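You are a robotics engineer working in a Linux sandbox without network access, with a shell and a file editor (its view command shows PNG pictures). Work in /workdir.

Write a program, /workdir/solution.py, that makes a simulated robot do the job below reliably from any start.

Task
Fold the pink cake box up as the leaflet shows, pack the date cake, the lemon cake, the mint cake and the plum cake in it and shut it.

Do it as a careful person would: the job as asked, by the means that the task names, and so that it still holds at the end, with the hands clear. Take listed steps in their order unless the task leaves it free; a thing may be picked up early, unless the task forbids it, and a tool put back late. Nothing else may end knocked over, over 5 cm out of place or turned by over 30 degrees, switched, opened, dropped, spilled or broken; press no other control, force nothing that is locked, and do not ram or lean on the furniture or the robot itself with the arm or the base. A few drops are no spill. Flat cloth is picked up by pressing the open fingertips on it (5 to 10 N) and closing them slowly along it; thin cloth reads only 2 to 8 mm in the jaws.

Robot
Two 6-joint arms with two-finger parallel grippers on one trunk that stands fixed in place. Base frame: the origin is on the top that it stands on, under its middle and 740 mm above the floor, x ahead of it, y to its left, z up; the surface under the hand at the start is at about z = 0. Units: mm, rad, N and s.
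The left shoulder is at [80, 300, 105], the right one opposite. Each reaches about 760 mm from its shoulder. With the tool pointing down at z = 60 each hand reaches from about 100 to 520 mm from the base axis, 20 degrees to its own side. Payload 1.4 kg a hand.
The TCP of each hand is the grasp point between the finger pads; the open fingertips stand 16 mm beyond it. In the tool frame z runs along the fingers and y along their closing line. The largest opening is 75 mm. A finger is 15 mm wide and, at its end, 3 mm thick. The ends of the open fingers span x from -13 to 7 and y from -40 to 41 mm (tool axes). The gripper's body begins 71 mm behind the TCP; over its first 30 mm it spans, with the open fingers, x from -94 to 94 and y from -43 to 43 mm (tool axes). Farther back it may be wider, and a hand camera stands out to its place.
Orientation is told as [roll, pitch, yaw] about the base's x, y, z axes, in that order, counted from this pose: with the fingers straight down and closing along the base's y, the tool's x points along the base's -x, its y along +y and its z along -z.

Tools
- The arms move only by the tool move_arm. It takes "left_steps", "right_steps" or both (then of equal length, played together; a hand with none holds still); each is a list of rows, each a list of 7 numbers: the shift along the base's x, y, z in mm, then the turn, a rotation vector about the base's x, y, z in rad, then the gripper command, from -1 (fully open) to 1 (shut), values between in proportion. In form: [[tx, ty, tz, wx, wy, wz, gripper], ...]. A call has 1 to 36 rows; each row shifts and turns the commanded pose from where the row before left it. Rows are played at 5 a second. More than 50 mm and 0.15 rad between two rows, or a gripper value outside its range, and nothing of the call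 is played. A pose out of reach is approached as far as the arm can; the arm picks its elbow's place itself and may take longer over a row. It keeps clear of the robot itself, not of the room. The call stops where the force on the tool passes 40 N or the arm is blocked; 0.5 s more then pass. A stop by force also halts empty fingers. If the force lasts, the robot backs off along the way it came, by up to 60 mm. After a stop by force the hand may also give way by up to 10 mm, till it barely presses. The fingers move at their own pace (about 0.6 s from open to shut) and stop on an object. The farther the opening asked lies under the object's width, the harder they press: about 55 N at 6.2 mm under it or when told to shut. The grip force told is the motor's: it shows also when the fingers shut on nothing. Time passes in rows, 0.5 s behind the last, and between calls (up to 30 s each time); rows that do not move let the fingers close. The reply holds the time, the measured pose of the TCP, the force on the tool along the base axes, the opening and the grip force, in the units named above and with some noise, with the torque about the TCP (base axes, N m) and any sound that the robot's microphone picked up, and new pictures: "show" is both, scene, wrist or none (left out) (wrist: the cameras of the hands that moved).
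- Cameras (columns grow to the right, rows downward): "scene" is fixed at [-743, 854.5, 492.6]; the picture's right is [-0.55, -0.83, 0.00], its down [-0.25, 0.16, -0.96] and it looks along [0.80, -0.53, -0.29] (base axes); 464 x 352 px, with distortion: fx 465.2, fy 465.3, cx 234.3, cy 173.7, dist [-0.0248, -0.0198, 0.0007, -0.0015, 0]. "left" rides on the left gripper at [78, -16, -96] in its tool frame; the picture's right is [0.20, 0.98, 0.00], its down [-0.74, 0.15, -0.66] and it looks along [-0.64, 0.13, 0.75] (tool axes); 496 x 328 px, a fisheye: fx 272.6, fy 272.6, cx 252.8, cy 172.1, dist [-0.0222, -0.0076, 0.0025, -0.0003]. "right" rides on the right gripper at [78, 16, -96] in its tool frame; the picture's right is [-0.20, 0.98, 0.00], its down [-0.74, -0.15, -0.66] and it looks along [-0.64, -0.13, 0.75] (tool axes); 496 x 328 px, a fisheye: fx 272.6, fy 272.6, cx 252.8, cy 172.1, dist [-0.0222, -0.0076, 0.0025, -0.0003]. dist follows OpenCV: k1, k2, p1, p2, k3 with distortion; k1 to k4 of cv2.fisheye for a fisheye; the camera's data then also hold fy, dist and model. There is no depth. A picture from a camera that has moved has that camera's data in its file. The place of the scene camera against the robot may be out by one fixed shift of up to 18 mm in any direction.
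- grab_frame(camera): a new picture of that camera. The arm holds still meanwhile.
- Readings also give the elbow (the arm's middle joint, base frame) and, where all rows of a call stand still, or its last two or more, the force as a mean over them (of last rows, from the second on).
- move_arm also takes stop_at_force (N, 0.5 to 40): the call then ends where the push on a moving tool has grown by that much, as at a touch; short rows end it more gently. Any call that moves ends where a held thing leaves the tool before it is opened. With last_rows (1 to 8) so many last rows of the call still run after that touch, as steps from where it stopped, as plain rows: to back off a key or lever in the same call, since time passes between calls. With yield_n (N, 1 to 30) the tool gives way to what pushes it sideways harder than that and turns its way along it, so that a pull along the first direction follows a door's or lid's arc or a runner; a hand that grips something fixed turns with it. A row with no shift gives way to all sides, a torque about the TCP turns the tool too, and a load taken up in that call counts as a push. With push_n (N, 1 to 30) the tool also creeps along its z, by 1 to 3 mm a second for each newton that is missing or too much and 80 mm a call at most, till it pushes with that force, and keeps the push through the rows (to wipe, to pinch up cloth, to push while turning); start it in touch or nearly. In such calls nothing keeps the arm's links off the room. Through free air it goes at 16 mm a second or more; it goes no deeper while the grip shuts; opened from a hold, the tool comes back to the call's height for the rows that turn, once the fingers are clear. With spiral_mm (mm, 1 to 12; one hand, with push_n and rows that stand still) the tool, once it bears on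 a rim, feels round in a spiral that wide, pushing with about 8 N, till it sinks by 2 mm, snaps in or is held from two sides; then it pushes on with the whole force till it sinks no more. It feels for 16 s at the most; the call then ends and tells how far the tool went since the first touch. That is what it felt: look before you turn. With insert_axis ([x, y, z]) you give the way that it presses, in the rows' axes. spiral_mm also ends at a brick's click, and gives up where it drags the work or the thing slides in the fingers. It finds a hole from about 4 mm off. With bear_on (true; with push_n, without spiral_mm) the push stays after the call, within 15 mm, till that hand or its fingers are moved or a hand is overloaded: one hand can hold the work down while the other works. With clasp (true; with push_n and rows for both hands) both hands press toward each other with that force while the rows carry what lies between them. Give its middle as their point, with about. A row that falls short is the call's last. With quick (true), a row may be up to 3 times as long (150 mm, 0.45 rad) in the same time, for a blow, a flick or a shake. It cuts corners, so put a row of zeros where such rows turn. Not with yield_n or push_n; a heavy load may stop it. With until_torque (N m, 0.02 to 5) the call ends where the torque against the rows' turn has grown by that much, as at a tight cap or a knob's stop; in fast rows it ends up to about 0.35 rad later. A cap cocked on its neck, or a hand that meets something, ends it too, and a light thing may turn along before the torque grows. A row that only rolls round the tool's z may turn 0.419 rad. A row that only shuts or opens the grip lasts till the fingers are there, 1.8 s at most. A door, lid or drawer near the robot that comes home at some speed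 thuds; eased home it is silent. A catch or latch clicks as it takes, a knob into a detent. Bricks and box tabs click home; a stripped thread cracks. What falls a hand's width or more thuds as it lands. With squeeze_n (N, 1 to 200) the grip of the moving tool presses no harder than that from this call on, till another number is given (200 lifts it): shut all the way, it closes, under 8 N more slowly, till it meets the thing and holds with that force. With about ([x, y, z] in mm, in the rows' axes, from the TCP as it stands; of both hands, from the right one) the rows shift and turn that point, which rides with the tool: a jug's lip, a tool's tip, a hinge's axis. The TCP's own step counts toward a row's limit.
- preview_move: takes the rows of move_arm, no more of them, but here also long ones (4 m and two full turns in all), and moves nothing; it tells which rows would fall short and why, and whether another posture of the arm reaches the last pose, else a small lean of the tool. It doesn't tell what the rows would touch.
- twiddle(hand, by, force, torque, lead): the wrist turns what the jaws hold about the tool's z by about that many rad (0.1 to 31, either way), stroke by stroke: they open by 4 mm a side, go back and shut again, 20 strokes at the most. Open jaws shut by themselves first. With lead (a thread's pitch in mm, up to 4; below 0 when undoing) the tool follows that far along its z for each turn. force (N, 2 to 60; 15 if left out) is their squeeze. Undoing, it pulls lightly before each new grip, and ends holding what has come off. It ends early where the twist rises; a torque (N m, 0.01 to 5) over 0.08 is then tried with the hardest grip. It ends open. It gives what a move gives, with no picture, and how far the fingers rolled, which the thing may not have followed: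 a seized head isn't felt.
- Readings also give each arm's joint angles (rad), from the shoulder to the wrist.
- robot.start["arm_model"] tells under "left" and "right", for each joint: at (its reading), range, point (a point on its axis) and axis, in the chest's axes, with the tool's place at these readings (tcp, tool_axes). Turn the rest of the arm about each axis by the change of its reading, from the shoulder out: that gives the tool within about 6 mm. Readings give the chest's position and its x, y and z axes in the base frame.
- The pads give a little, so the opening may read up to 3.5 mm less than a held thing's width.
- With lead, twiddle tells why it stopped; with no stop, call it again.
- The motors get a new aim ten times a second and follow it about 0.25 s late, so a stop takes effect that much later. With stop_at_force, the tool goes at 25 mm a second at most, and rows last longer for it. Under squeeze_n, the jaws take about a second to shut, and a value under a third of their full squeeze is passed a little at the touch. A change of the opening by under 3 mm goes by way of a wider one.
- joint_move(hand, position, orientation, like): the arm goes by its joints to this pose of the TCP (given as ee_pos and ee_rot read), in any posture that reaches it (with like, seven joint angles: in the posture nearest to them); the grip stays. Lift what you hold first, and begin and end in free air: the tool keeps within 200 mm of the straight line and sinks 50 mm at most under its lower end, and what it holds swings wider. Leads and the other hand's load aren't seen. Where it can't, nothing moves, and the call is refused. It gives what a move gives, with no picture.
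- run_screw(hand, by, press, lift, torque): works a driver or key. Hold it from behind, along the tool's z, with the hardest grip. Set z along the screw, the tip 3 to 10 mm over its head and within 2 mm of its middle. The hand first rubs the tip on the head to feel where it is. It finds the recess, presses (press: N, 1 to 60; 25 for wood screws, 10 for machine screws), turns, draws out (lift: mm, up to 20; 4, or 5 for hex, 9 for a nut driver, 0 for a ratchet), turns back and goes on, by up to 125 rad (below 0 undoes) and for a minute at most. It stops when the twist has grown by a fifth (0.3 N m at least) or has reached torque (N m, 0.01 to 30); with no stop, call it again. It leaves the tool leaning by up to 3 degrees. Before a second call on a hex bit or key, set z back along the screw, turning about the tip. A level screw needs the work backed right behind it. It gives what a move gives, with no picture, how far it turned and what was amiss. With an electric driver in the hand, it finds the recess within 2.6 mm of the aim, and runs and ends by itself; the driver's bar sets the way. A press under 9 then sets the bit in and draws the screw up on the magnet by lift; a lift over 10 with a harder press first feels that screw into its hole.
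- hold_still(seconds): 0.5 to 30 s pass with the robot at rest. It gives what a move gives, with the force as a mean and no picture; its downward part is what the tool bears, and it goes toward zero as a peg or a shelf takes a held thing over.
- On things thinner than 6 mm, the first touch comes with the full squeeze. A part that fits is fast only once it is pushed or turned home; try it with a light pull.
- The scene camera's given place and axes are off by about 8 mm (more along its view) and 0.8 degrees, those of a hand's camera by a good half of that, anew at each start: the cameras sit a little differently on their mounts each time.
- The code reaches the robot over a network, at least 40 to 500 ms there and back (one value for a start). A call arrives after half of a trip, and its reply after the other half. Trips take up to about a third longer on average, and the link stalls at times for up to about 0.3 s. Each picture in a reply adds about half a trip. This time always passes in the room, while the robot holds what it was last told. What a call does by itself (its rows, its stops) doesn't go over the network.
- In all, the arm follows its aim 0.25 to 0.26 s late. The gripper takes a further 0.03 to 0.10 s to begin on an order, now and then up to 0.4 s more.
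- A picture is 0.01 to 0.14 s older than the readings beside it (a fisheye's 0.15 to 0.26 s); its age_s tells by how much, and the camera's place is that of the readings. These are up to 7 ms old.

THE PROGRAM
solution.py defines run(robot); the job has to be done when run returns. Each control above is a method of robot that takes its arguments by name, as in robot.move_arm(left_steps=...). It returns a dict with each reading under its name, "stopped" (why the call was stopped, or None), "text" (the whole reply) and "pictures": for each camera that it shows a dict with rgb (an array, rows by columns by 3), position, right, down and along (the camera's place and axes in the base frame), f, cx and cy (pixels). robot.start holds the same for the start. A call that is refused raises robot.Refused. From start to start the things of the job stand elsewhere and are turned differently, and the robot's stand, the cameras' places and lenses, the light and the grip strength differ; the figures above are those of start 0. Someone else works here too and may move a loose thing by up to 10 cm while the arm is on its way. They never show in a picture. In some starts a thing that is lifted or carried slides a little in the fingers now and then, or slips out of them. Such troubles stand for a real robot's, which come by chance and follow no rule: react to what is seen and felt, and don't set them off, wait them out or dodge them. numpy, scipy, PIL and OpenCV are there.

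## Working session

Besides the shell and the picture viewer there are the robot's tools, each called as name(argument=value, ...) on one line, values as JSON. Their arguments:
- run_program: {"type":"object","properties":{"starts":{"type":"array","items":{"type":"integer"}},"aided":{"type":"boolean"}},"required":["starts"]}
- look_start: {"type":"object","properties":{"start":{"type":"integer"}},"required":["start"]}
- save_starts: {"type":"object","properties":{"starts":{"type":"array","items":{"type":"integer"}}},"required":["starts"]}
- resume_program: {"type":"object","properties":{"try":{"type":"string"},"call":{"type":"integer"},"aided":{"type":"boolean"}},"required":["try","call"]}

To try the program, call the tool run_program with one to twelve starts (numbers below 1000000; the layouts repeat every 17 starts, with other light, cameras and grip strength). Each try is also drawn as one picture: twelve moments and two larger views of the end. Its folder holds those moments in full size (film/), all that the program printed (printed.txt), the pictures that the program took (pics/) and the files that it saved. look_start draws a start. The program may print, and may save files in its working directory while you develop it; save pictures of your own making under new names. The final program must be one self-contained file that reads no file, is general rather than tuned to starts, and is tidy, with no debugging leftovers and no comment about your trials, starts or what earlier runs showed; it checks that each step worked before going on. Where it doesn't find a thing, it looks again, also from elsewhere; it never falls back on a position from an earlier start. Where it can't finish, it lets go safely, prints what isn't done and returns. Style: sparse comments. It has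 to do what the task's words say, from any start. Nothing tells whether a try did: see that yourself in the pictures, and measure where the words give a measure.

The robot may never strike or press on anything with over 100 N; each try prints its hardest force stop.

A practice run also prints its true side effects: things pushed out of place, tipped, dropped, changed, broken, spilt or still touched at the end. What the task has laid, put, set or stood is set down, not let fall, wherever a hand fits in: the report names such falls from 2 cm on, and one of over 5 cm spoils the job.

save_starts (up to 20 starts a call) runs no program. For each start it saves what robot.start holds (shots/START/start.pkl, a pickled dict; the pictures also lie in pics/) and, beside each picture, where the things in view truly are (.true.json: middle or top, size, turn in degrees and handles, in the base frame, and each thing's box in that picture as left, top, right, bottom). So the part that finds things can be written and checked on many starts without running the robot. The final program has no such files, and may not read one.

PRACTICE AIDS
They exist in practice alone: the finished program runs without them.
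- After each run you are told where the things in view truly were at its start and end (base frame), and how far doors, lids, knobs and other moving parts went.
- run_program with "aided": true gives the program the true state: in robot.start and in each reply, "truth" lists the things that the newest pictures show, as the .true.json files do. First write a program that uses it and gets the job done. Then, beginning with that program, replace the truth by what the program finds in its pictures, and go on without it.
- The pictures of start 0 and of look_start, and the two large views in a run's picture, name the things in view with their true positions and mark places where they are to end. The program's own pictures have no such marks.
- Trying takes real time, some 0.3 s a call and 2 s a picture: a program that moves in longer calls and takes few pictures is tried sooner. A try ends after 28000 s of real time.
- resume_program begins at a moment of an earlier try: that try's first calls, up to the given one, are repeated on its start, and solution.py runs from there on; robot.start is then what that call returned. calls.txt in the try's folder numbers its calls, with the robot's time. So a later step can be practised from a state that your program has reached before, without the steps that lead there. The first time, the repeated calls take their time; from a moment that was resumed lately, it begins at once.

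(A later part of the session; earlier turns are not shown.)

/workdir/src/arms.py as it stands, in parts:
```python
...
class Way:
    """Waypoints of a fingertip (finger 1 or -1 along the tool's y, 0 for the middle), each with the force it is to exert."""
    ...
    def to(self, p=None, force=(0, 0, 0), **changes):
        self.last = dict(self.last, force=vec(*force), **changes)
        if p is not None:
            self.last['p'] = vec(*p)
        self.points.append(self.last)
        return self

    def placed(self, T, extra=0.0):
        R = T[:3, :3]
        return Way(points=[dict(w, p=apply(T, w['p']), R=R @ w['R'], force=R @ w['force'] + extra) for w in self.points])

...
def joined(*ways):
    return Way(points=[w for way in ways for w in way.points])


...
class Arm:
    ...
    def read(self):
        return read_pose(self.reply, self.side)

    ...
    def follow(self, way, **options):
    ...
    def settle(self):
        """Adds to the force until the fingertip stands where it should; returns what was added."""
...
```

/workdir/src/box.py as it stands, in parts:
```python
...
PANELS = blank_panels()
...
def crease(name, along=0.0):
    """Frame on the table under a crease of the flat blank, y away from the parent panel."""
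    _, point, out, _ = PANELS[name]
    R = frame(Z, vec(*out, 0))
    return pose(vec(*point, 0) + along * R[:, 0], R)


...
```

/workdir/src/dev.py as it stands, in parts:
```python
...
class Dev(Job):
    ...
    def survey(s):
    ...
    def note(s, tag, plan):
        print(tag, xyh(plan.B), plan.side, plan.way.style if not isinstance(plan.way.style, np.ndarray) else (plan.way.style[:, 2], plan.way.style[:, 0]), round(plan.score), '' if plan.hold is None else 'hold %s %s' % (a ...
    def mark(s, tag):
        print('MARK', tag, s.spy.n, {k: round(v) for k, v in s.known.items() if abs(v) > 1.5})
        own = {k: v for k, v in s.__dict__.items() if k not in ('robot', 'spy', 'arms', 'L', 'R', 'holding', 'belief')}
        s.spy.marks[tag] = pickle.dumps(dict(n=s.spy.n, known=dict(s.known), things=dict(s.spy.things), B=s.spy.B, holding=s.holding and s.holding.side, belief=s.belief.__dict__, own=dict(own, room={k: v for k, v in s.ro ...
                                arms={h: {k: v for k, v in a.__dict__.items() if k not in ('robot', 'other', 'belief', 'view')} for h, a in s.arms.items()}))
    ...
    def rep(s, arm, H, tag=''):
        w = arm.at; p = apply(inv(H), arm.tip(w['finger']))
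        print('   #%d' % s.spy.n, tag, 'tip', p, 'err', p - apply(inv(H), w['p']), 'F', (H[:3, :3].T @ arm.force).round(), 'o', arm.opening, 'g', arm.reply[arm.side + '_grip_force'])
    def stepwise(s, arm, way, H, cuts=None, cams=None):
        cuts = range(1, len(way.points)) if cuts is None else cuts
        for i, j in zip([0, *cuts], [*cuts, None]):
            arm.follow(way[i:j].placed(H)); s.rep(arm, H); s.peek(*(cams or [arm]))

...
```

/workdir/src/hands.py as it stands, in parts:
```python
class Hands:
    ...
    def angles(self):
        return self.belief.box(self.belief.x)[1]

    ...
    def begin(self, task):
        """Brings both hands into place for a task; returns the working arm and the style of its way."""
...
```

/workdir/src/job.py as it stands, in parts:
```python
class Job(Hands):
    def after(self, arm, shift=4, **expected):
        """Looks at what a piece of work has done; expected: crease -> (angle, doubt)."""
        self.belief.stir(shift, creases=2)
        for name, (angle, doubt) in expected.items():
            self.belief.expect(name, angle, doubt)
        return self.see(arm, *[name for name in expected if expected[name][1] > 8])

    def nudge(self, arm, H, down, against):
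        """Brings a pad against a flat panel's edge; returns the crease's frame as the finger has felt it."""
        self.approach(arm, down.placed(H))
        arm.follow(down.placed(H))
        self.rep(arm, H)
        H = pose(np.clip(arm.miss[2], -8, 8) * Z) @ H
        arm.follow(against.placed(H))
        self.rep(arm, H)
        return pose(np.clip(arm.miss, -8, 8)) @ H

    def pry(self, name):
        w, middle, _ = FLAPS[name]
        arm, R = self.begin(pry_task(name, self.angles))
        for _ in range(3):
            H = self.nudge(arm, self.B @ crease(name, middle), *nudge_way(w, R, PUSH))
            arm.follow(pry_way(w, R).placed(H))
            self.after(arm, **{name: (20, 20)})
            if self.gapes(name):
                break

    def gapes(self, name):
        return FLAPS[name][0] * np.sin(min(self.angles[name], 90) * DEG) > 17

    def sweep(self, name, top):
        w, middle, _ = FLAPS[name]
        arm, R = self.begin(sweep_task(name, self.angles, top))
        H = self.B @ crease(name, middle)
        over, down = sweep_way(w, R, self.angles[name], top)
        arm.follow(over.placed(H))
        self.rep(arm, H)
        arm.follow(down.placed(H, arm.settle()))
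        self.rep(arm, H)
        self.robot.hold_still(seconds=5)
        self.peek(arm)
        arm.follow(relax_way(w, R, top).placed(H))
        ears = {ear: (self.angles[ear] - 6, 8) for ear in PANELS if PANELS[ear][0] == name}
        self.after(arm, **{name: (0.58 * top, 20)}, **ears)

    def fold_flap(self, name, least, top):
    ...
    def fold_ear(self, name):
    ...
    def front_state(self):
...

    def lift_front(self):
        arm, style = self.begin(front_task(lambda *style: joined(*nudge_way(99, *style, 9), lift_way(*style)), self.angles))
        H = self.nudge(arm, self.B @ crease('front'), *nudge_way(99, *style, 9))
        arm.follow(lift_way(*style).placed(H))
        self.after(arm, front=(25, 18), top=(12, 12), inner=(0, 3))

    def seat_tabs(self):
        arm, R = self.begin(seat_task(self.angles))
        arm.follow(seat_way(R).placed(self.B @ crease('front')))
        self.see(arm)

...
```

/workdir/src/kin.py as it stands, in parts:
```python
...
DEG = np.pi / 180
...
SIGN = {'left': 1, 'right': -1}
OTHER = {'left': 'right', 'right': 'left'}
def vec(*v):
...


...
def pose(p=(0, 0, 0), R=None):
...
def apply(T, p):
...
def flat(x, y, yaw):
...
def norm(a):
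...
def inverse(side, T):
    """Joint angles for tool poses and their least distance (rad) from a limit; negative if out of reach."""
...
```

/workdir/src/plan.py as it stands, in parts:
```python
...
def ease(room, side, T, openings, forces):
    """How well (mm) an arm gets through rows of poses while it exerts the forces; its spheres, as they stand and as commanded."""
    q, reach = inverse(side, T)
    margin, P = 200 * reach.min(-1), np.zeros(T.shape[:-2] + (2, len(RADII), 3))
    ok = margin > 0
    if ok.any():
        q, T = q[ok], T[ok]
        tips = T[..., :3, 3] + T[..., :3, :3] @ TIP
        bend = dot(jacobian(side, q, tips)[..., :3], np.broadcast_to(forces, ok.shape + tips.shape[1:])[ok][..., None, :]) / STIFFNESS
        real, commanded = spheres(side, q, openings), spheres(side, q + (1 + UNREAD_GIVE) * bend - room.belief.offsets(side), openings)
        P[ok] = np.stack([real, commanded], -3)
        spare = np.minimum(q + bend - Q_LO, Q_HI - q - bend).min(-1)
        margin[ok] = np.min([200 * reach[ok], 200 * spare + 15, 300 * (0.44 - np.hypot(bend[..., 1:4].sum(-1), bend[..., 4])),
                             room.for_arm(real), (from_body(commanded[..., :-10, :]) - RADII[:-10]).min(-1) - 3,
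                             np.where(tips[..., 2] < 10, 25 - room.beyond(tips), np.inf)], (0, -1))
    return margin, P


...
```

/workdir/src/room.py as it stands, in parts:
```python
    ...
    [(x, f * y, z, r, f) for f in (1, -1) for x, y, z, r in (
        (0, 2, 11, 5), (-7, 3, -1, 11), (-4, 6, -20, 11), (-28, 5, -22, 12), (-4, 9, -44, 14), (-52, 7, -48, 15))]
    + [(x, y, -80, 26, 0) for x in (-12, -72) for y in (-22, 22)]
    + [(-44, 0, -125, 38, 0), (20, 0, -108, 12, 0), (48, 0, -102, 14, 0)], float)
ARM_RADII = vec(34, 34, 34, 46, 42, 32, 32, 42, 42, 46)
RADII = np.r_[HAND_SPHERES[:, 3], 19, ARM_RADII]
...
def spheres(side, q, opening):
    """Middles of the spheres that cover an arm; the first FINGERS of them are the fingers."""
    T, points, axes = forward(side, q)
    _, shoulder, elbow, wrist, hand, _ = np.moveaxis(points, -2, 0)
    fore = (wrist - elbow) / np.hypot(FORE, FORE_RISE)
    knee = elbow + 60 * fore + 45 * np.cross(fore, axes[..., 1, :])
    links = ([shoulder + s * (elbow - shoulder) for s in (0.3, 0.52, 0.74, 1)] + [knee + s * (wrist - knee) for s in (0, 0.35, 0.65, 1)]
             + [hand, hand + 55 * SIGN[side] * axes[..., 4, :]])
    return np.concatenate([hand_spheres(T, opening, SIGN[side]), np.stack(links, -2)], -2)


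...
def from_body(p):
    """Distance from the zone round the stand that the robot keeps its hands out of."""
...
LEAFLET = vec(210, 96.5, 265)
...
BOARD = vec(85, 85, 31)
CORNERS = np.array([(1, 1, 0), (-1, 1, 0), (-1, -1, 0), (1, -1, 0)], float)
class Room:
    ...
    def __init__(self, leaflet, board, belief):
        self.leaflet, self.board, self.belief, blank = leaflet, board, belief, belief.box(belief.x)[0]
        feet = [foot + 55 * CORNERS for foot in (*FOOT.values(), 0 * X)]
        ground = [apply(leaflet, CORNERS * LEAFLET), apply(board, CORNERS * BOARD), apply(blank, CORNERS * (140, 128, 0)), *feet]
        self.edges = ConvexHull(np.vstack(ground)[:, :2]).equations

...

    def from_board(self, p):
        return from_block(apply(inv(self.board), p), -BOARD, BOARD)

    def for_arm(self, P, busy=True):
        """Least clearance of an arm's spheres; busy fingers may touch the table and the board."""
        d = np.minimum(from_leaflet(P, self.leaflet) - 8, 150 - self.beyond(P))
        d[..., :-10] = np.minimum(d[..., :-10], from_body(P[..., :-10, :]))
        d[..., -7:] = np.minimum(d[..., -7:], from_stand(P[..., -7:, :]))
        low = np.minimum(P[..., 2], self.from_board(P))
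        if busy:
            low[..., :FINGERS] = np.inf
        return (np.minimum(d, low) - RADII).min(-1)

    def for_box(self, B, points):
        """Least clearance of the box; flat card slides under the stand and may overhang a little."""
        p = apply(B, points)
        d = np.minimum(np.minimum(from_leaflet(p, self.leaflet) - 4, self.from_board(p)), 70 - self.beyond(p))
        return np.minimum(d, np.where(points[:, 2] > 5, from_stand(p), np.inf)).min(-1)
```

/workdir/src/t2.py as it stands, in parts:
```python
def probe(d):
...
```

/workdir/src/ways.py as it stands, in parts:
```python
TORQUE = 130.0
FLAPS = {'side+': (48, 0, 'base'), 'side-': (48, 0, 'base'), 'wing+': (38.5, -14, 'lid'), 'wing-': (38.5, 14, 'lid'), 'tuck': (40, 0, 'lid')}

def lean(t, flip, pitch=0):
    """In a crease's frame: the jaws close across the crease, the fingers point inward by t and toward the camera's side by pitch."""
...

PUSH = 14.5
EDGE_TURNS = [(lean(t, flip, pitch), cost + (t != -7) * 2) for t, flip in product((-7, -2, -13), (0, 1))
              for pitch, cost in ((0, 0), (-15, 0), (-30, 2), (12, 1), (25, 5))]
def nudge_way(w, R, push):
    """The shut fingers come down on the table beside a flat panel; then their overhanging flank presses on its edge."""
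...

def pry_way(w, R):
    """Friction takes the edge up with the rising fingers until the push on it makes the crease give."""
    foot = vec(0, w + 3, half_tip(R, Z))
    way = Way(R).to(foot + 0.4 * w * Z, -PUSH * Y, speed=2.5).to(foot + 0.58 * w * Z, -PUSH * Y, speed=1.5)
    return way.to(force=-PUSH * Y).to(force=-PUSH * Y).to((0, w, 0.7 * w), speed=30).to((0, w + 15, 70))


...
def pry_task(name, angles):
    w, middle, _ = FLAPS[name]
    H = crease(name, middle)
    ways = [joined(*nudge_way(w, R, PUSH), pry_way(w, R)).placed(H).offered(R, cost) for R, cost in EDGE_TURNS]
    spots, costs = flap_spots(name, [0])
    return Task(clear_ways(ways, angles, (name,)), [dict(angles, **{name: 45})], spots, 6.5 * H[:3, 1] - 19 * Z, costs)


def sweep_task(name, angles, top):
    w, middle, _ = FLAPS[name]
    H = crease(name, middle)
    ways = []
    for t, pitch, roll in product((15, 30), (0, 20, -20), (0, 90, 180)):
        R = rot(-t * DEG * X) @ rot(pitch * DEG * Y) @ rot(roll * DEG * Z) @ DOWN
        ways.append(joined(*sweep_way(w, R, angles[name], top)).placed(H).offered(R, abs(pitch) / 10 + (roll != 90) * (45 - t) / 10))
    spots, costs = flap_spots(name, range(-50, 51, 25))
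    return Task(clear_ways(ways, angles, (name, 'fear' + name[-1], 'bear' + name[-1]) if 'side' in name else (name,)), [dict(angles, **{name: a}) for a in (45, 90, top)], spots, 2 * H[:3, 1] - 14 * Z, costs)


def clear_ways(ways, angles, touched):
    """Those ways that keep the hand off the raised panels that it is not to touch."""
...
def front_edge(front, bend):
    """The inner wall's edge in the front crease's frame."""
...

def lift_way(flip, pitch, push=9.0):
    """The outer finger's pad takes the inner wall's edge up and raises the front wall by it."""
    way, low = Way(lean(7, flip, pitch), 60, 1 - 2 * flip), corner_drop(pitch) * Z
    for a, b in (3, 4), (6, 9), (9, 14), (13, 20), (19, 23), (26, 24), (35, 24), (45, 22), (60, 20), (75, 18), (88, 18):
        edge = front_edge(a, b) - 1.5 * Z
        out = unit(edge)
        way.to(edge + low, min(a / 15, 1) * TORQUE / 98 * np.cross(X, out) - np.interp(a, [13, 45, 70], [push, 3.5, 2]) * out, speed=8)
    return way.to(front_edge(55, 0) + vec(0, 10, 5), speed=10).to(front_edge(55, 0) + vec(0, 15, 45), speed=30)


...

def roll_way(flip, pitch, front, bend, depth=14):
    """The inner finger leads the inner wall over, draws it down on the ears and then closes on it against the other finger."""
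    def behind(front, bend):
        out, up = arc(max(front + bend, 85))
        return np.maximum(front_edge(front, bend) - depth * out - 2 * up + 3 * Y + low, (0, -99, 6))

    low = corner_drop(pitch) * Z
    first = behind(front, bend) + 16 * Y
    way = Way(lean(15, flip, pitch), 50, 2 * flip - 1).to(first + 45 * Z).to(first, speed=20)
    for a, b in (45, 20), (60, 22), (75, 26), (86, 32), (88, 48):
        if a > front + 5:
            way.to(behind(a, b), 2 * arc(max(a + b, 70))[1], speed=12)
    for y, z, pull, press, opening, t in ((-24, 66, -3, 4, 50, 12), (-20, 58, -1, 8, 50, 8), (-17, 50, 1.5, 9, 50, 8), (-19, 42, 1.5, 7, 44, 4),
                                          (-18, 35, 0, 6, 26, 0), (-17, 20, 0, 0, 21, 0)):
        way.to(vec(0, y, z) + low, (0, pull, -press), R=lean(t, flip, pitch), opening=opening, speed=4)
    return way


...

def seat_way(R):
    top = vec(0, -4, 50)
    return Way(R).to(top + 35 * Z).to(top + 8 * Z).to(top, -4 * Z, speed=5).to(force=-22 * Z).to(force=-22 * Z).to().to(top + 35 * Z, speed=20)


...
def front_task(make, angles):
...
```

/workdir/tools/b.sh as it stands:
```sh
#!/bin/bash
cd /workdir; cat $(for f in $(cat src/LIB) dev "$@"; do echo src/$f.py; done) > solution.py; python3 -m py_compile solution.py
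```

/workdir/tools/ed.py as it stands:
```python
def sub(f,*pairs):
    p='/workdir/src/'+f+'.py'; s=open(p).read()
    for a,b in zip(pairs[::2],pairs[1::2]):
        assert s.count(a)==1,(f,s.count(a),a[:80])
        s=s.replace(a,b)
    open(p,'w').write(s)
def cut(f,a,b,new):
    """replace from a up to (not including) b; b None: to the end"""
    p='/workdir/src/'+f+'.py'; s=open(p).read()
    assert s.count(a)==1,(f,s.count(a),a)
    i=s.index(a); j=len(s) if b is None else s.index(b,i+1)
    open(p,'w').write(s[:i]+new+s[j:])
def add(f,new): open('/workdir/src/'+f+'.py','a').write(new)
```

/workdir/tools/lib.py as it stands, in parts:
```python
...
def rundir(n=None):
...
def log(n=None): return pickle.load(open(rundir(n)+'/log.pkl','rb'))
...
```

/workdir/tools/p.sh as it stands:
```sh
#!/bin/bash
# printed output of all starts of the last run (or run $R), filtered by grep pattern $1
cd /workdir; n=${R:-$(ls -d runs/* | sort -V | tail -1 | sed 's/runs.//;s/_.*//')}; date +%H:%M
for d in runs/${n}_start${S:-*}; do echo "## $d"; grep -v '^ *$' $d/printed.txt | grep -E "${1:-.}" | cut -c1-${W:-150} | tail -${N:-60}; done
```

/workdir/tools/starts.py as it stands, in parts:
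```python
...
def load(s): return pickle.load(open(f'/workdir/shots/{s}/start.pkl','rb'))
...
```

run_program(starts=[1,7,9], aided=true)

```text
start 1: the program ran to its end; ended at 521 s after 964 calls; force stops 0; side effects: none; picture: runs/078_start1/film.png
truly, at the start (base frame, mm): pink cake box middle [316.0, 192.0, 2.0], turned 103.0 degrees; date cake middle [674.0, 112.0, 20.0], turned 104.0 degrees; pink cake box inside top [314.0, 192.0, 3.0], turned 103.0 degrees; lemon cake middle [659.0, 201.0, 20.0], turned 100.0 degrees; mint cake middle [570.0, 185.0, 20.0], turned 104.0 degrees; plum cake middle [585.0, 97.0, 20.0], turned 92.0 degrees; pink cake box right front ear middle [402.0, 320.0, 2.0], turned to -0.0 degrees (shut 90.0, open 0.0); pink cake box front wall middle [424.0, 217.0, 2.0], turned to -0.0 degrees (shut 90.0, open 0.0); pink cake box wall top middle [451.0, 223.0, 2.0], turned to -0.0 degrees (shut 90.0, open 0.0); pink cake box inner wall middle [477.0, 230.0, 2.0], turned to 0.0 degrees (shut 90.0, open 0.0); pink cake box right side middle [292.0, 295.0, 2.0], turned to 0.0 degrees (shut 90.0, open 0.0); pink cake box left front ear middle [449.0, 115.0, 2.0], turned to -0.0 degrees (shut 90.0, open 0.0); pink cake box right back ear middle [185.0, 270.0, 2.0], turned to 0.0 degrees (shut 90.0, open 0.0); pink cake box left side middle [340.0, 89.0, 2.0], turned to 0.0 degrees (shut 90.0, open 0.0); cake box leaflet middle [601.0, -169.0, 133.0], turned 166.0 degrees; pink cake box back wall middle [208.0, 167.0, 2.0], turned to -0.0 degrees (shut 90.0, open 0.0)
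truly, at the end (base frame, mm): pink cake box middle [316.0, 192.0, 2.0], turned 103.0 degrees; date cake middle [674.0, 112.0, 20.0], turned 104.0 degrees; pink cake box inside top [314.0, 192.0, 3.0], turned 103.0 degrees; lemon cake middle [659.0, 201.0, 20.0], turned 100.0 degrees; mint cake middle [570.0, 185.0, 20.0], turned 104.0 degrees; plum cake middle [585.0, 97.0, 20.0], turned 92.0 degrees; pink cake box left lid wing middle [124.0, 50.0, 2.0], turned to 0.0 degrees (shut 90.0, open 0.0); pink cake box lid flap middle [7.0, 121.0, 2.0], turned to 0.0 degrees (shut 90.0, open 0.0); pink cake box lid middle [105.0, 143.0, 2.0], turned to 0.0 degrees (shut 90.0, open 0.0); pink cake box right lid wing middle [81.0, 236.0, 2.0], turned to 0.0 degrees (shut 90.0, open 0.0); pink cake box left back ear middle [232.0, 65.0, 2.0], turned to 0.0 degrees (shut 90.0, open 0.0); pink cake box back wall middle [208.0, 167.0, 2.0], turned to -0.0 degrees (shut 90.0, open 0.0); pink cake box right back ear middle [185.0, 270.0, 2.0], turned to 0.0 degrees (shut 90.0, open 0.0); pink cake box left side middle [340.0, 89.0, 2.0], turned to 0.0 degrees (shut 90.0, open 0.0); pink cake box right side middle [292.0, 295.0, 2.0], turned to 0.0 degrees (shut 90.0, open 0.0); pink cake box left front ear middle [449.0, 115.0, 2.0], turned to -0.0 degrees (shut 90.0, open 0.0)
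truly, parts that move: pink cake box right front ear turns from 90 (shut) to 0 (open) degrees: -0 at the start, -0 to -0 on the way, -0 at the end; pink cake box front wall turns from 90 (shut) to 0 (open) degrees: -0 at the start, -0 to -0 on the way, -0 at the end; pink cake box wall top turns from 90 (shut) to 0 (open) degrees: -0 at the start, -0 to -0 on the way, -0 at the end; pink cake box inner wall turns from 90 (shut) to 0 (open) degrees: 0 at the start, 0 to 0 on the way, 0 at the end; pink cake box right side turns from 90 (shut) to 0 (open) degrees: 0 at the start, 0 to 0 on the way, 0 at the end; pink cake box left front ear turns from 90 (shut) to 0 (open) degrees: -0 at the start, -0 to -0 on the way, -0 at the end; pink cake box right back ear turns from 90 (shut) to 0 (open) degrees: 0 at the start, 0 to 0 on the way, 0 at the end; pink cake box left side turns from 90 (shut) to 0 (open) degrees: 0 at the start, 0 to 0 on the way, 0 at the end

start 7: the program ran to its end; ended at 114 s after 44 calls; force stops 0; side effects: cake box is still touched; picture: runs/078_start7/film.png
truly, at the start (base frame, mm): pink cake box middle [223.0, 171.0, 2.0], turned 86.0 degrees; date cake middle [605.0, 178.0, 20.0], turned -116.0 degrees; pink cake box inside top [222.0, 171.0, 3.0], turned 86.0 degrees; lemon cake middle [560.0, 101.0, 20.0], turned -120.0 degrees; mint cake middle [637.0, 55.0, 20.0], turned -116.0 degrees; plum cake middle [683.0, 133.0, 20.0], turned -128.0 degrees; pink cake box right front ear middle [344.0, 268.0, 2.0], turned to -0.0 degrees (shut 90.0, open 0.0); pink cake box inner wall middle [388.0, 158.0, 2.0], turned to 0.0 degrees (shut 90.0, open 0.0); pink cake box wall top middle [361.0, 160.0, 2.0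], turned to -0.0 degrees (shut 90.0, open 0.0); pink cake box front wall middle [334.0, 162.0, 2.0], turned to -0.0 degrees (shut 90.0, open 0.0); pink cake box right side middle [232.0, 276.0, 2.0], turned to 0.0 degrees (shut 90.0, open 0.0); pink cake box left front ear middle [327.0, 57.0, 2.0], turned to -0.0 degrees (shut 90.0, open 0.0); cake box leaflet middle [639.0, -145.0, 133.0], turned -179.0 degrees; pink cake box right back ear middle [122.0, 285.0, 2.0], turned to 0.0 degrees (shut 90.0, open 0.0); cake board middle [621.0, 117.0, 5.0], turned -120.0 degrees; pink cake box left side middle [215.0, 66.0, 2.0], turned to 0.0 degrees (shut 90.0, open 0.0)
truly, at the end (base frame, mm): pink cake box middle [258.0, 163.0, 2.0], turned 86.0 degrees; date cake middle [605.0, 178.0, 20.0], turned -116.0 degrees; pink cake box inside top [256.0, 163.0, 3.0], turned 86.0 degrees; lemon cake middle [560.0, 101.0, 20.0], turned -120.0 degrees; mint cake middle [637.0, 55.0, 20.0], turned -116.0 degrees; plum cake middle [683.0, 133.0, 20.0], turned -128.0 degrees; pink cake box left side middle [251.0, 67.0, 21.0], turned to 52.1 degrees (shut 90.0, open 0.0); pink cake box right side middle [265.0, 266.0, 13.0], turned to 28.5 degrees (shut 90.0, open 0.0); pink cake box back wall middle [148.0, 171.0, 2.0], turned to 0.1 degrees (shut 90.0, open 0.0); pink cake box front wall middle [369.0, 156.0, 2.0], turned to 0.1 degrees (shut 90.0, open 0.0); pink cake box left back ear middle [141.0, 75.0, 20.0], turned to 0.4 degrees (shut 90.0, open 0.0); pink cake box right back ear middle [155.0, 273.0, 13.0], turned to 0.2 degrees (shut 90.0, open 0.0); pink cake box left front ear middle [363.0, 59.0, 20.0], turned to 0.0 degrees (shut 90.0, open 0.0); pink cake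 box wall top middle [396.0, 154.0, 2.0], turned to -0.0 degrees (shut 90.0, open 0.0); pink cake box right front ear middle [377.0, 258.0, 13.0], turned to 0.1 degrees (shut 90.0, open 0.0); pink cake box inner wall middle [423.0, 152.0, 2.0], turned to -0.0 degrees (shut 90.0, open 0.0)
truly, parts that move: pink cake box right front ear turns from 90 (shut) to 0 (open) degrees: -0 at the start, -0 to 0.1 on the way, 0.1 at the end; pink cake box inner wall turns from 90 (shut) to 0 (open) degrees: 0 at the start, 0 to 0 on the way, -0 at the end; pink cake box wall top turns from 90 (shut) to 0 (open) degrees: -0 at the start, -0 to -0 on the way, -0 at the end; pink cake box front wall turns from 90 (shut) to 0 (open) degrees: -0 at the start, -0 to 0.1 on the way, 0.1 at the end; pink cake box right side turns from 90 (shut) to 0 (open) degrees: 0 at the start, 0 to 28.6 on the way, 28.5 at the end; pink cake box left front ear turns from 90 (shut) to 0 (open) degrees: -0 at the start, -0 to -0 on the way, 0 at the end; pink cake box right back ear turns from 90 (shut) to 0 (open) degrees: 0 at the start, 0 to 0.3 on the way, 0.2 at the end; pink cake box left side turns from 90 (shut) to 0 (open) degrees: 0 at the start, 0 to 52.1 on the way, 52.1 at the end

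start 9: the program ran to its end; ended at 97 s after 38 calls; force stops 0; side effects: cake box is still touched; picture: runs/078_start9/film.png
truly, at the start (base frame, mm): pink cake box middle [318.0, 141.0, 2.0], turned 95.0 degrees; date cake middle [647.0, 58.0, 20.0], turned 87.0 degrees; pink cake box inside top [316.0, 141.0, 3.0], turned 95.0 degrees; lemon cake middle [659.0, 147.0, 20.0], turned 83.0 degrees; mint cake middle [569.0, 159.0, 20.0], turned 87.0 degrees; plum cake middle [558.0, 69.0, 20.0], turned 75.0 degrees; pink cake box right front ear middle [421.0, 255.0, 2.0], turned to -0.0 degrees (shut 90.0, open 0.0); pink cake box right side middle [309.0, 246.0, 2.0], turned to 0.0 degrees (shut 90.0, open 0.0); pink cake box front wall middle [428.0, 150.0, 2.0], turned to -0.0 degrees (shut 90.0, open 0.0); pink cake box wall top middle [456.0, 152.0, 2.0], turned to -0.0 degrees (shut 90.0, open 0.0); cake box leaflet middle [535.0, -162.0, 133.0], turned 174.0 degrees; pink cake box inner wall middle [483.0, 154.0, 2.0], turned to 0.0 degrees (shut 90.0, open 0.0); pink cake box right back ear middle [200.0, 237.0, 2.0], turned to 0.0 degrees (shut 90.0, open 0.0); pink cake box back wall middle [208.0, 132.0, 2.0], turned to -0.0 degrees (shut 90.0, open 0.0); pink cake box left front ear middle [439.0, 45.0, 2.0], turned to -0.0 degrees (shut 90.0, open 0.0); pink cake box left side middle [327.0, 36.0, 2.0], turned to 0.0 degrees (shut 90.0, open 0.0)
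truly, at the end (base frame, mm): pink cake box middle [319.0, 140.0, 2.0], turned 95.0 degrees; date cake middle [647.0, 58.0, 20.0], turned 87.0 degrees; pink cake box inside top [318.0, 140.0, 3.0], turned 95.0 degrees; lemon cake middle [659.0, 147.0, 20.0], turned 83.0 degrees; mint cake middle [569.0, 159.0, 20.0], turned 87.0 degrees; plum cake middle [558.0, 69.0, 20.0], turned 75.0 degrees; pink cake box right side middle [311.0, 243.0, 13.0], turned to 27.8 degrees (shut 90.0, open 0.0); pink cake box left side middle [328.0, 43.0, 20.0], turned to 49.2 degrees (shut 90.0, open 0.0); pink cake box back wall middle [209.0, 131.0, 2.0], turned to 0.1 degrees (shut 90.0, open 0.0); pink cake box front wall middle [430.0, 150.0, 2.0], turned to 0.0 degrees (shut 90.0, open 0.0); pink cake box right back ear middle [201.0, 233.0, 13.0], turned to 0.0 degrees (shut 90.0, open 0.0); pink cake box left back ear middle [218.0, 34.0, 20.0], turned to 0.1 degrees (shut 90.0, open 0.0); pink cake box right front ear middle [423.0, 252.0, 13.0], turned to -0.0 degrees (shut 90.0, open 0.0); pink cake box left front ear middle [440.0, 53.0, 20.0], turned to -0.0 degrees (shut 90.0, open 0.0); pink cake box wall top middle [457.0, 152.0, 2.0], turned to -0.0 degrees (shut 90.0, open 0.0); pink cake box inner wall middle [484.0, 154.0, 2.0], turned to -0.0 degrees (shut 90.0, open 0.0)
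truly, parts that move: pink cake box right front ear turns from 90 (shut) to 0 (open) degrees: -0 at the start, -0 to -0 on the way, -0 at the end; pink cake box right side turns from 90 (shut) to 0 (open) degrees: 0 at the start, 0 to 27.8 on the way, 27.8 at the end; pink cake box front wall turns from 90 (shut) to 0 (open) degrees: -0 at the start, -0 to -0 on the way, 0 at the end; pink cake box wall top turns from 90 (shut) to 0 (open) degrees: -0 at the start, -0 to -0 on the way, -0 at the end; pink cake box inner wall turns from 90 (shut) to 0 (open) degrees: 0 at the start, 0 to 0 on the way, -0 at the end; pink cake box right back ear turns from 90 (shut) to 0 (open) degrees: 0 at the start, 0 to 0 on the way, 0 at the end; pink cake box back wall turns from 90 (shut) to 0 (open) degrees: -0 at the start, -0 to 0.1 on the way, 0.1 at the end; pink cake box left front ear turns from 90 (shut) to 0 (open) degrees: -0 at the start, -0 to -0 on the way, -0 at the end
```

```bash
cd /workdir && S='[79]' W=130 tools/p.sh '==|TROUBLE|plan|slide|see.*~|hand|Error|F .* -1[0-9]\. .*o '
```

```text
02:45
## runs/078_start7
   #9 the right forearm leant on something, up to 19 N stopped in row 8 (right hand): the arm was blocked (forearm on something ou
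the right arm was stopped in row 8 (right hand): the arm was blocked (forearm on something outside); the commanded pose is now the
== side+
slide (262,170,-4) left None 25 
plan (266,166,-3) left (array([ 0. ,  0.1, -1. ]), array([-1.,  0.,  0.])) 25 hold [ 0.  -3.5  3. ] [ 0.2  0.4 -0.9]
   #24  tip [ 0.4 52.1 -0.1] err [ 0.4  1.1 -0.4] F [  0. -16.  -2.] o 0.0 g 39.4
   #26 see l 0.90 h0.7 (256,166,-4) d(10,3,0.5) side+ 12(-0~3)
   #28  tip [ 2.1 52.7  1.2] err [2.1 1.7 1. ] F [ -1. -15.  -4.] o 0.0 g 40.0
   #30 see l 0.90 h0.6 (256,166,-4) d(10,2,0.5) side+ 29(-2~2)
== side-
plan (266,167,-3) right (array([ 0. ,  0.1, -1. ]), array([ 1., -0., -0.])) 12 hold [-0.   3.5  3. ] [ 0.4 -0.2 -0.9]
   #38  tip [ 5.7 53.5  0.6] err [5.7 2.5 0.3] F [ -1. -17.  -2.] o 0.0 g 42.6
   #40 see r 0.90 h0.7 (258,164,-4) d(8,0,0.9) side- 10(-1~3)
   #42  tip [ 5.3 55.2  1.5] err [5.3 4.2 1.2] F [  1. -12.  -2.] o 0.0 g 42.3
   #44 see r 0.88 h0.7 (258,163,-4) d(9,2,0.6) side- 52(-1~1)
## runs/078_start9
== side+
plan (324,135,3) left (array([ 0. ,  0.1, -1. ]), array([-1.,  0.,  0.])) 13 hold [ 0.  -3.5  3. ] [ 0.2  0.4 -0.9]
   #18  tip [-2.7 52.5  0.1] err [-2.7  1.5 -0.2] F [  0. -14.  -2.] o 0.0 g 34.7
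   #20 see l 0.89 h0.7 (318,141,5) d(7,-4,-1.9) side+ 8(-1~3)
   #22  tip [-2.8 52.2  0.4] err [-2.8  1.2  0.2] F [ -1. -14.  -3.] o 0.0 g 34.0
   #24 see l 0.89 h0.6 (318,141,5) d(8,-5,-1.7) side+ 28(-2~2)
== side-
plan (326,137,3) right (array([-0.3,  0.1, -1. ]), array([ 1. ,  0. , -0.3])) 11 hold [ 0.  23.5  3. ] [ 0.4 -0.2 -0.9]
   #32  tip [ 5.6 54.2  0.7] err [ 5.6  3.2 -1. ] F [ -1. -13.  -3.] o 0.0 g 33.8
   #34 see r 0.90 h0.6 (319,141,5) d(9,-6,-1.8) side- 13(-2~2)
   #36  tip [ 5.  55.7  2.5] err [5.  4.7 0.9] F [  1. -13.  -3.] o 0.0 g 34.3
   #38 see r 0.83 h0.7 (319,140,5) d(10,-6,-1.9) side- 49(-1~2)
```

```bash
cd /workdir && cat > /tmp/a.py <<'EOF'
exec(open('/workdir/tools/lib.py').read())
import collections
out=pickle.load(open(rundir(68)+'/probe.pkl','rb'))+pickle.load(open(rundir((78,1))+'/probe.pkl','rb'))
A=[];Bd=[]
kinds=collections.Counter()
for o in out:
    m=re.search(r'\(row (\d+): ([^;]*); short by ([\d.]+)',o['text'])
    if not m: continue
    kinds[m[2]]+=1
    k=int(m[1]); s=o['side']; Po=spheres(OTHER[s],inverse(OTHER[s],o['other'])[0],o['oo'])
    q=inverse(s,pose(o['v']*k)@o['command'])[0]; P=spheres(s,q,o['o'])
    if 'other arm' in m[2]: A.append(norm(P[:,None]-Po)-RADII[:,None]-RADII)
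    elif 'body' in m[2]:
        b=from_body(P)-RADII; b[20:24]=999; Bd.append((b[:20].min(),b[:20].argmin(),b[20:].min(),20+b[20:].argmin(),*P[b.argmin()]))
print(kinds)
A=np.array(A); d=A.min((1,2)); print(len(A),np.percentile(d,[0,10,25,50,75,90,97,100]))
for D in A[np.argsort(-d)[:22]]:
    print([(round(D.flat[k]),*sorted(divmod(int(k),30))) for k in np.argsort(D,None)[:3]],end=' ')
Bd=np.array(Bd); print('\nbody',len(Bd),np.percentile(Bd[:,0],[0,10,25,50,75,90,97,100]))
print(Bd[np.argsort(-Bd[:,0])[:14]].round())
EOF
python3 /tmp/a.py
```

```text
Counter({'the arm would meet the other arm': 652, "the arm would meet the robot's body": 180, 'joint 4 at its end (1 is at the shoulder)': 44, 'joint 6 at its end (1 is at the shoulder)': 30, "the arm can't take that pose from this posture": 23, 'the arm is stretched': 22, 'joint 4, 6 at its end (1 is at the shoulder)': 1})
652 [-47.46 -30.48 -23.32 -13.71  -4.98   3.94  10.62  26.98]
[(27, 23, 29), (32, 19, 19), (37, 24, 29)] [(19, 23, 29), (43, 24, 29), (52, 22, 29)] [(17, 24, 29), (20, 25, 29), (35, 15, 23)] [(16, 25, 29), (19, 24, 29), (24, 23, 29)] [(15, 14, 29), (16, 9, 15), (16, 7, 15)] [(13, 27, 29), (20, 19, 19), (21, 18, 19)] [(13, 23, 29), (14, 15, 22), (20, 15, 21)] [(13, 21, 29), (15, 20, 29), (31, 14, 20)] [(13, 23, 29), (25, 22, 29), (56, 21, 29)] [(12, 23, 29), (19, 15, 22), (22, 15, 21)] [(12, 23, 29), (16, 22, 29), (41, 15, 21)] [(12, 23, 29), (27, 22, 29), (54, 24, 29)] [(12, 19, 29), (40, 18, 29), (64, 19, 28)] [(12, 23, 29), (18, 15, 22), (19, 15, 21)] [(12, 19, 29), (33, 18, 29), (58, 17, 29)] [(12, 23, 29), (37, 22, 29), (44, 24, 29)] [(11, 23, 29), (21, 15, 21), (23, 15, 22)] [(11, 19, 29), (31, 18, 29), (56, 12, 19)] [(11, 15, 22), (14, 23, 29), (19, 15, 21)] [(11, 22, 29), (23, 23, 29), (24, 14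, 21)] [(11, 26, 29), (13, 27, 29), (23, 28, 29)] [(10, 27, 29), (26, 26, 29), (37, 19, 19)] 
body 180 [-25.78 -16.99 -12.1   -5.57  -1.39   2.34   8.04  18.75]
[[  19.   14.  -22.   29.  -29.  -55.  205.]
 [  17.    5.   69.   29.   27.  -64.   96.]
 [  14.    5.   70.   29.   30.  -64.   89.]
 [   9.    5.   70.   29.   31.  -57.   89.]
 [   9.    5.   71.   29.   32.  -57.   87.]
 [   9.    5.   73.   29.   34.  -58.   83.]
 [   7.    6.  -13.   29.   -3.  -53.  203.]
 [   7.   15.  -11.   29.   14.  -47.  181.]
 [   6.    5.   59.   28.   74.  180.   68.]
 [   6.   15.   23.   29.   38.  -44.  109.]
 [   6.    4.   77.   28.   55.  168.   50.]
 [   5.   14.  -12.   29.   14.  -32.  203.]
 [   5.    6.   37.   29.  103. -209.   59.]
 [   5.    5.   83.   28.  141.  277.  135.]]
```

```bash
cd /workdir && cat > /tmp/e.py <<'EOF'
exec(open('/workdir/tools/ed.py').read())
sub('room','hand + 55 * SIGN','hand + 68 * SIGN','42, 42, 46)','42, 42, 43)','(-52, 7, -48, 15)','(-54, 10, -51, 19)','34, 34, 34, 46','34, 34, 36, 49')
EOF
python3 /tmp/e.py; sed -i 's/\[:22\]/[:6]/; s/\[:14\]/[:3]/' /tmp/a.py; python3 /tmp/a.py | tail -7; python3 - <<'EOF'
exec(open('/workdir/tools/lib.py').read())
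for r in log((78,7))[5:9]:
    if 'left_ee_pos' in r: print(r['n'],r['right_ee_pos'],r['right_elbow'],r['right_joint angles'])
print(starts.start(7)['right_ee_pos'] if hasattr(starts,'start') else dir(starts))
EOF
```

```text
Counter({'the arm would meet the other arm': 652, "the arm would meet the robot's body": 180, 'joint 4 at its end (1 is at the shoulder)': 44, 'joint 6 at its end (1 is at the shoulder)': 30, "the arm can't take that pose from this posture": 23, 'the arm is stretched': 22, 'joint 4, 6 at its end (1 is at the shoulder)': 1})
652 [-47.46 -31.59 -25.82 -18.52 -10.14  -1.99   3.47  15.77]
[(16, 23, 29), (30, 24, 29), (32, 19, 19)] [(12, 24, 29), (12, 25, 29), (13, 23, 29)] [(12, 21, 29), (14, 20, 29), (31, 14, 20)] [(11, 24, 29), (13, 25, 29), (32, 15, 23)] [(10, 14, 29), (15, 11, 29), (16, 9, 15)] [(9, 23, 29), (37, 24, 29), (43, 22, 29)] 
body 180 [-25.78 -16.99 -12.1   -6.01  -1.65   2.12   6.04  18.75]
[[ 19.  14. -32.  29. -33. -43. 204.]
 [ 13.   5.  73.  29.  26. -61. 100.]
 [  9.   5.  74.  29.  28. -61.  92.]]
7 [400.2, -38.0, 144.4] [171.0, -230.9, 345.0] [0.553, 0.431, 0.0, 1.243, 1.127, 1.14, -0.696]
9 [122.3, -88.6, 154.1] [11.9, -392.0, 337.8] [1.084, -0.487, 0.0, 2.124, 1.019, 1.251, -0.199]
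['__builtins__', '__cached__', '__doc__', '__file__', '__loader__', '__name__', '__package__', '__spec__', 'json', 'load', 'pickle', 'sys', 'truth']
```

```bash
cd /workdir && cp src/ways.py /workdir/old_ways_078.py && cat > /tmp/e.py <<'EOF'
exec(open('/workdir/tools/ed.py').read())
cut('room','        ground = [apply','    def from_board','''        ground = np.vstack([apply(leaflet, CORNERS * LEAFLET), apply(board, CORNERS * BOARD), *feet])
        self.table, self.air = (ConvexHull(np.r_[ground, apply(blank, CORNERS * size)][:, :2]).equations for size in (130, 230))

    @staticmethod
    def beyond(p, edges):
        return (p[..., :2] @ edges[:, :2].T + edges[:, 2]).max(-1)

''')
sub('room','150 - self.beyond(P)','55 - self.beyond(P, self.air)','70 - self.beyond(p)','70 - self.beyond(p, self.table)')
sub('plan','room.beyond(tips)','room.beyond(tips, room.table)')
cut('ways','def lift_way','def roll_way','')
sub('ways',"""FLAPS = {'side+': (48, 0, 'base'), 'side-': (48, 0, 'base'), 'wing+': (38.5, -14, 'lid'), 'wing-': (38.5, 14, 'lid'), 'tuck': (40, 0, 'lid')}""",
"""# name: width, middle along the crease, push on its edge (N)
FLAPS = {'side+': (48, 0, 14.5), 'side-': (48, 0, 14.5), 'front': (99, 0, 10), 'wing+': (38.5, -14, 14.5), 'wing-': (38.5, 14, 14.5), 'tuck': (40, 0, 14.5)}""",
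"PUSH = 14.5\n","","def pry_way(w, R):","def pry_way(w, R, push):",
"""    w, middle, _ = FLAPS[name]
    H = crease(name, middle)
    ways = [joined(*nudge_way(w, R, PUSH), pry_way(w, R))""","""    w, middle, push = FLAPS[name]
    H = crease(name, middle)
    ways = [joined(*nudge_way(w, R, push), pry_way(w, R, push))""",
"clear_ways(ways, angles, (name,)), [dict(angles, **{name: 45})], spots, 6.5 * H[:3, 1] - 19 * Z","clear_ways(ways, angles, carried(name)), [dict(angles, **{name: 45})], spots, push * (0.45 * H[:3, 1] - 1.3 * Z)",
"(name, 'fear' + name[-1], 'bear' + name[-1]) if 'side' in name else (name,)","carried(name)")
s=open('/workdir/src/ways.py').read().replace('-PUSH * Y','-push * Y'); open('/workdir/src/ways.py','w').write(s)
add('box','''

def carried(name):
    """A panel and all that hang on it."""
    return [name] + [panel for child in PANELS if PANELS[child][0] == name for panel in carried(child)]
''')
cut('ways','    for y, z, pull, press, opening, t in','def seat_way','''    for y, z, pull, press, opening, t in ((-24, 66, -3, 4, 50, 12), (-20, 58, -1, 8, 50, 8), (-17, 50, 1.5, 9, 50, 8), (-18, 27, 0, 0, 21, 0),
                                          (-17, 22, 0, 0, 18, 0), (-13, 21, 0, 0, 14, 0), (-9, 21, 0, 0, 10, 0)):
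        way.to(vec(0, y, z) + low, (0, pull, -press), R=lean(t, flip, pitch), opening=opening, speed=4)
    return way


def pinch_way(flip, pitch):
    """The jaws close the double wall and, as they open, stroke the tabs down into their slots."""
    way = Way(lean(0, flip, pitch), 9).to((0, -4, 22), shut=True).to().to().to(force=-14 * Z).to(force=-14 * Z)
    return way.to(force=-14 * Z, shut=False, opening=14).to(force=-14 * Z).to().to(opening=40).to((0, -4, 85))


''')
cut('job','    def pry(self','    def sweep(','''    def pry(self, name):
        w, middle, push = FLAPS[name]
        arm, R = self.begin(pry_task(name, self.angles))
        for _ in range(3):
            H = self.nudge(arm, self.B @ crease(name, middle), *nudge_way(w, R, push))
            arm.follow(pry_way(w, R, push).placed(H))
            self.after(arm, **{name: (20, 20)}, **({'top': (8, 10)} if name == 'front' else {}))
            if self.gapes(name):
                break

    def gapes(self, name):
        if name == 'front':
            return front_edge(*self.front_state())[2] > 28
        return FLAPS[name][0] * np.sin(min(self.angles[name], 90) * DEG) > 17

''')
cut('job','    def lift_front','    def seat_tabs','''    def roll_front(self):
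        arm, style = self.begin(front_task(lambda *style: joined(roll_way(*style, *self.front_state()), pinch_way(*style)), self.angles))
        H = self.B @ crease('front')
        way = roll_way(*style, *self.front_state())
        self.stepwise(arm, way, H, range(3, len(way.points)))
        self.stepwise(arm, pinch_way(*style), H, [3, 7])
        self.after(arm, front=(88, 6), top=(80, 25), inner=(85, 25))

''')
sub('job',"        self.rep(arm, H)\n        H = pose","        H = pose","        self.rep(arm, H)\n        return pose","        return pose",
 "arm.follow(over.placed(H))\n        self.rep(arm, H)","arm.follow(over.placed(H))","arm.settle()))\n        self.rep(arm, H)","arm.settle()))")
sub('dev',"            arm.follow(way[i:j].placed(H)); s.rep","            try: arm.follow(way[i:j].placed(H))\n            except Slip: arm.follow(way[i:j].placed(H))\n            s.rep",
 "(plan.way.style[:, 2], plan.way.style[:, 0])","'z%s x%s' % (plan.way.style[:, 2], plan.way.style[:, 0])")
EOF
python3 /tmp/e.py; cat > src/t1.py <<'EOF'

def main(d):
    d.survey(); d.mark('survey')
    for s in '+-': d.fold_flap('side' + s, 76, 142); d.mark('side' + s)
    for n in 'fear+', 'fear-', 'bear+', 'bear-': d.fold_ear(n)
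    d.mark('ears')
    d.pry('front'); d.mark('lifted')
    d.roll_front(); d.mark('rolled')
    d.seat_tabs(); d.mark('seated')
EOF
tools/b.sh t1
```

```text
(no output)
```

run_program(starts=[1], aided=true)

```text
start 1: the program ran to its end; ended at 124 s after 52 calls; force stops 0; side effects: cake box is still touched; picture: runs/079_start1/film.png
truly, at the start (base frame, mm): pink cake box middle [316.0, 192.0, 2.0], turned 103.0 degrees; date cake middle [674.0, 112.0, 20.0], turned 104.0 degrees; pink cake box inside top [314.0, 192.0, 3.0], turned 103.0 degrees; lemon cake middle [659.0, 201.0, 20.0], turned 100.0 degrees; mint cake middle [570.0, 185.0, 20.0], turned 104.0 degrees; plum cake middle [585.0, 97.0, 20.0], turned 92.0 degrees; pink cake box right front ear middle [402.0, 320.0, 2.0], turned to -0.0 degrees (shut 90.0, open 0.0); pink cake box front wall middle [424.0, 217.0, 2.0], turned to -0.0 degrees (shut 90.0, open 0.0); pink cake box wall top middle [451.0, 223.0, 2.0], turned to -0.0 degrees (shut 90.0, open 0.0); pink cake box inner wall middle [477.0, 230.0, 2.0], turned to 0.0 degrees (shut 90.0, open 0.0); pink cake box right side middle [292.0, 295.0, 2.0], turned to 0.0 degrees (shut 90.0, open 0.0); pink cake box left front ear middle [449.0, 115.0, 2.0], turned to -0.0 degrees (shut 90.0, open 0.0); pink cake box right back ear middle [185.0, 270.0, 2.0], turned to 0.0 degrees (shut 90.0, open 0.0); pink cake box left side middle [340.0, 89.0, 2.0], turned to 0.0 degrees (shut 90.0, open 0.0); cake box leaflet middle [601.0, -169.0, 133.0], turned 166.0 degrees; pink cake box back wall middle [208.0, 167.0, 2.0], turned to -0.0 degrees (shut 90.0, open 0.0)
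truly, at the end (base frame, mm): pink cake box middle [316.0, 194.0, 2.0], turned 103.0 degrees; date cake middle [674.0, 112.0, 20.0], turned 104.0 degrees; pink cake box inside top [314.0, 194.0, 3.0], turned 103.0 degrees; lemon cake middle [659.0, 201.0, 20.0], turned 100.0 degrees; mint cake middle [570.0, 185.0, 20.0], turned 104.0 degrees; plum cake middle [585.0, 97.0, 20.0], turned 92.0 degrees; pink cake box left side middle [340.0, 91.0, 2.0], turned to -0.0 degrees (shut 90.0, open 0.0); pink cake box right side middle [297.0, 277.0, 25.0], turned to 81.5 degrees (shut 90.0, open 0.0); pink cake box left back ear middle [232.0, 66.0, 2.0], turned to 0.1 degrees (shut 90.0, open 0.0); pink cake box front wall middle [424.0, 219.0, 2.0], turned to 0.0 degrees (shut 90.0, open 0.0); pink cake box right front ear middle [406.0, 302.0, 25.0], turned to -0.2 degrees (shut 90.0, open 0.0); pink cake box back wall middle [208.0, 169.0, 2.0], turned to 0.0 degrees (shut 90.0, open 0.0); pink cake box left front ear middle [449.0, 116.0, 2.0], turned to 0.0 degrees (shut 90.0, open 0.0); pink cake box right back ear middle [189.0, 252.0, 25.0], turned to -0.3 degrees (shut 90.0, open 0.0); pink cake box wall top middle [451.0, 225.0, 2.0], turned to -0.0 degrees (shut 90.0, open 0.0); pink cake box inner wall middle [477.0, 231.0, 2.0], turned to -0.0 degrees (shut 90.0, open 0.0)
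truly, parts that move: pink cake box right front ear turns from 90 (shut) to 0 (open) degrees: -0 at the start, -11.3 to -0 on the way, -0.2 at the end; pink cake box front wall turns from 90 (shut) to 0 (open) degrees: -0 at the start, -0 to -0 on the way, 0 at the end; pink cake box wall top turns from 90 (shut) to 0 (open) degrees: -0 at the start, -0 to -0 on the way, -0 at the end; pink cake box inner wall turns from 90 (shut) to 0 (open) degrees: 0 at the start, 0 to 0 on the way, -0 at the end; pink cake box right side turns from 90 (shut) to 0 (open) degrees: 0 at the start, 0 to 140 on the way, 81.5 at the end; pink cake box left front ear turns from 90 (shut) to 0 (open) degrees: -0 at the start, -0 to -0 on the way, 0 at the end; pink cake box right back ear turns from 90 (shut) to 0 (open) degrees: 0 at the start, -11.3 to 0 on the way, -0.3 at the end; pink cake box left side turns from 90 (shut) to 0 (open) degrees: 0 at the start, 0 to 0.1 on the way, -0 at the end
```

```bash
cd /workdir && N=90 W=140 tools/p.sh | tail -n +11
```

```text
on the right, the arm would meet the other arm
seat [ 3.5 -0.9 21.2] 0.79
   #14 see r 0.87 h1.6 (316,192,13) d(-1,2,-0.0)
   #14 see r 0.89 h0.6 (316,192,13) d(-1,1,-0.0)
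   #14 see r 0.88 h0.3 (316,192,13) d(-1,-1,-0.2)
MARK survey 14 {}
plan (315,191,13) left z[ 0.   0.1 -1. ] x[-1.  0.  0.] 25 hold [-0.  -3.5  3. ] [ 0.2  0.4 -0.9]
   #19 see l 0.89 h0.5 (316,192,13) d(0,1,-0.4)
   #23 see l 0.89 h1.3 (316,193,13) d(0,0,-0.4) side+ 7(-0~5)
   #25 see l 0.89 h0.3 (316,193,13) d(-2,1,-0.4) side+ 7(-1~1)
   #30 see l 0.88 h0.9 (316,193,13) d(-0,0,-0.3) side+ 22(-3~4)
   #34 see l 0.88 h0.6 (316,193,13) d(1,-0,-0.2) side+ 43(-2~2)
plan (317,193,13) left z[ 0.  -0.3 -1. ] x[-1.  0.  0.] 22 hold [ 0.  -3.5  3. ] [ 0.2  0.4 -0.9]
   #38 see l 0.88 h0.7 (316,194,13) d(3,-1,-0.1)
   #42 truth side+:140, fear+:-11, bear+:-11
   #44 see l 0.86 h0.8 (316,194,13) d(2,-1,-0.3) side+ 82(+0~2) fear+ -0(-6~8) bear+ -0(-6~8)
MARK side+ 44 {'side+': 82}
plan (318,194,13) right z[-0.5  0.1 -0.9] x[ 0.9  0.1 -0.5] 21 hold [ 0.  23.5  3. ] [-0.3 -0.3 -0.9]
   #50 see r 0.89 h0.8 (316,194,13) d(-1,-2,-0.6) fear+ -0(-6~8) bear+ -0(-6~8)
   #52 stopped in row 6 (right hand): the arm was blocked (hand on something outside); the commanded pose is now the measured one
Traceback (most recent call last):
  File "solution.py", line 1655, in run
    try: main(d)
         ~~~~^^^
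  File "solution.py", line 1662, in main
    for s in '+-': d.fold_flap('side' + s, 76, 142); d.mark('side' + s)
                   ~~~~~~~~~~~^^^^^^^^^^^^^^^^^^^^^
  File "solution.py", line 1515, in fold_flap
    self.pry(name)
    ~~~~~~~~^^^^^^
  File "solution.py", line 1486, in pry
    H = self.nudge(arm, self.B @ crease(name, middle), *nudge_way(w, R, push))
  File "solution.py", line 1479, in nudge
    arm.follow(against.placed(H))
    ~~~~~~~~~~^^^^^^^^^^^^^^^^^^^
  File "solution.py", line 439, in follow
    return self.play(q, load, [0 if w['shut'] else w['opening'] for w in fine], **options)
           ~~~~~~~~~^^^^^^^^^^^^^^^^^^^^^^^^^^^^^^^^^^^^^^^^^^^^^^^^^^^^^^^^^^^^^^^^^^^^^^
  File "solution.py", line 488, in play
    raise (Slip if 'left the tool' in self.reply['stopped'] else Trouble)(f'the {self.side} arm was {self.reply["stopped"]}')
<run_path>.Trouble: the right arm was stopped in row 6 (right hand): the arm was blocked (hand on something outside); the commanded pose is 
```

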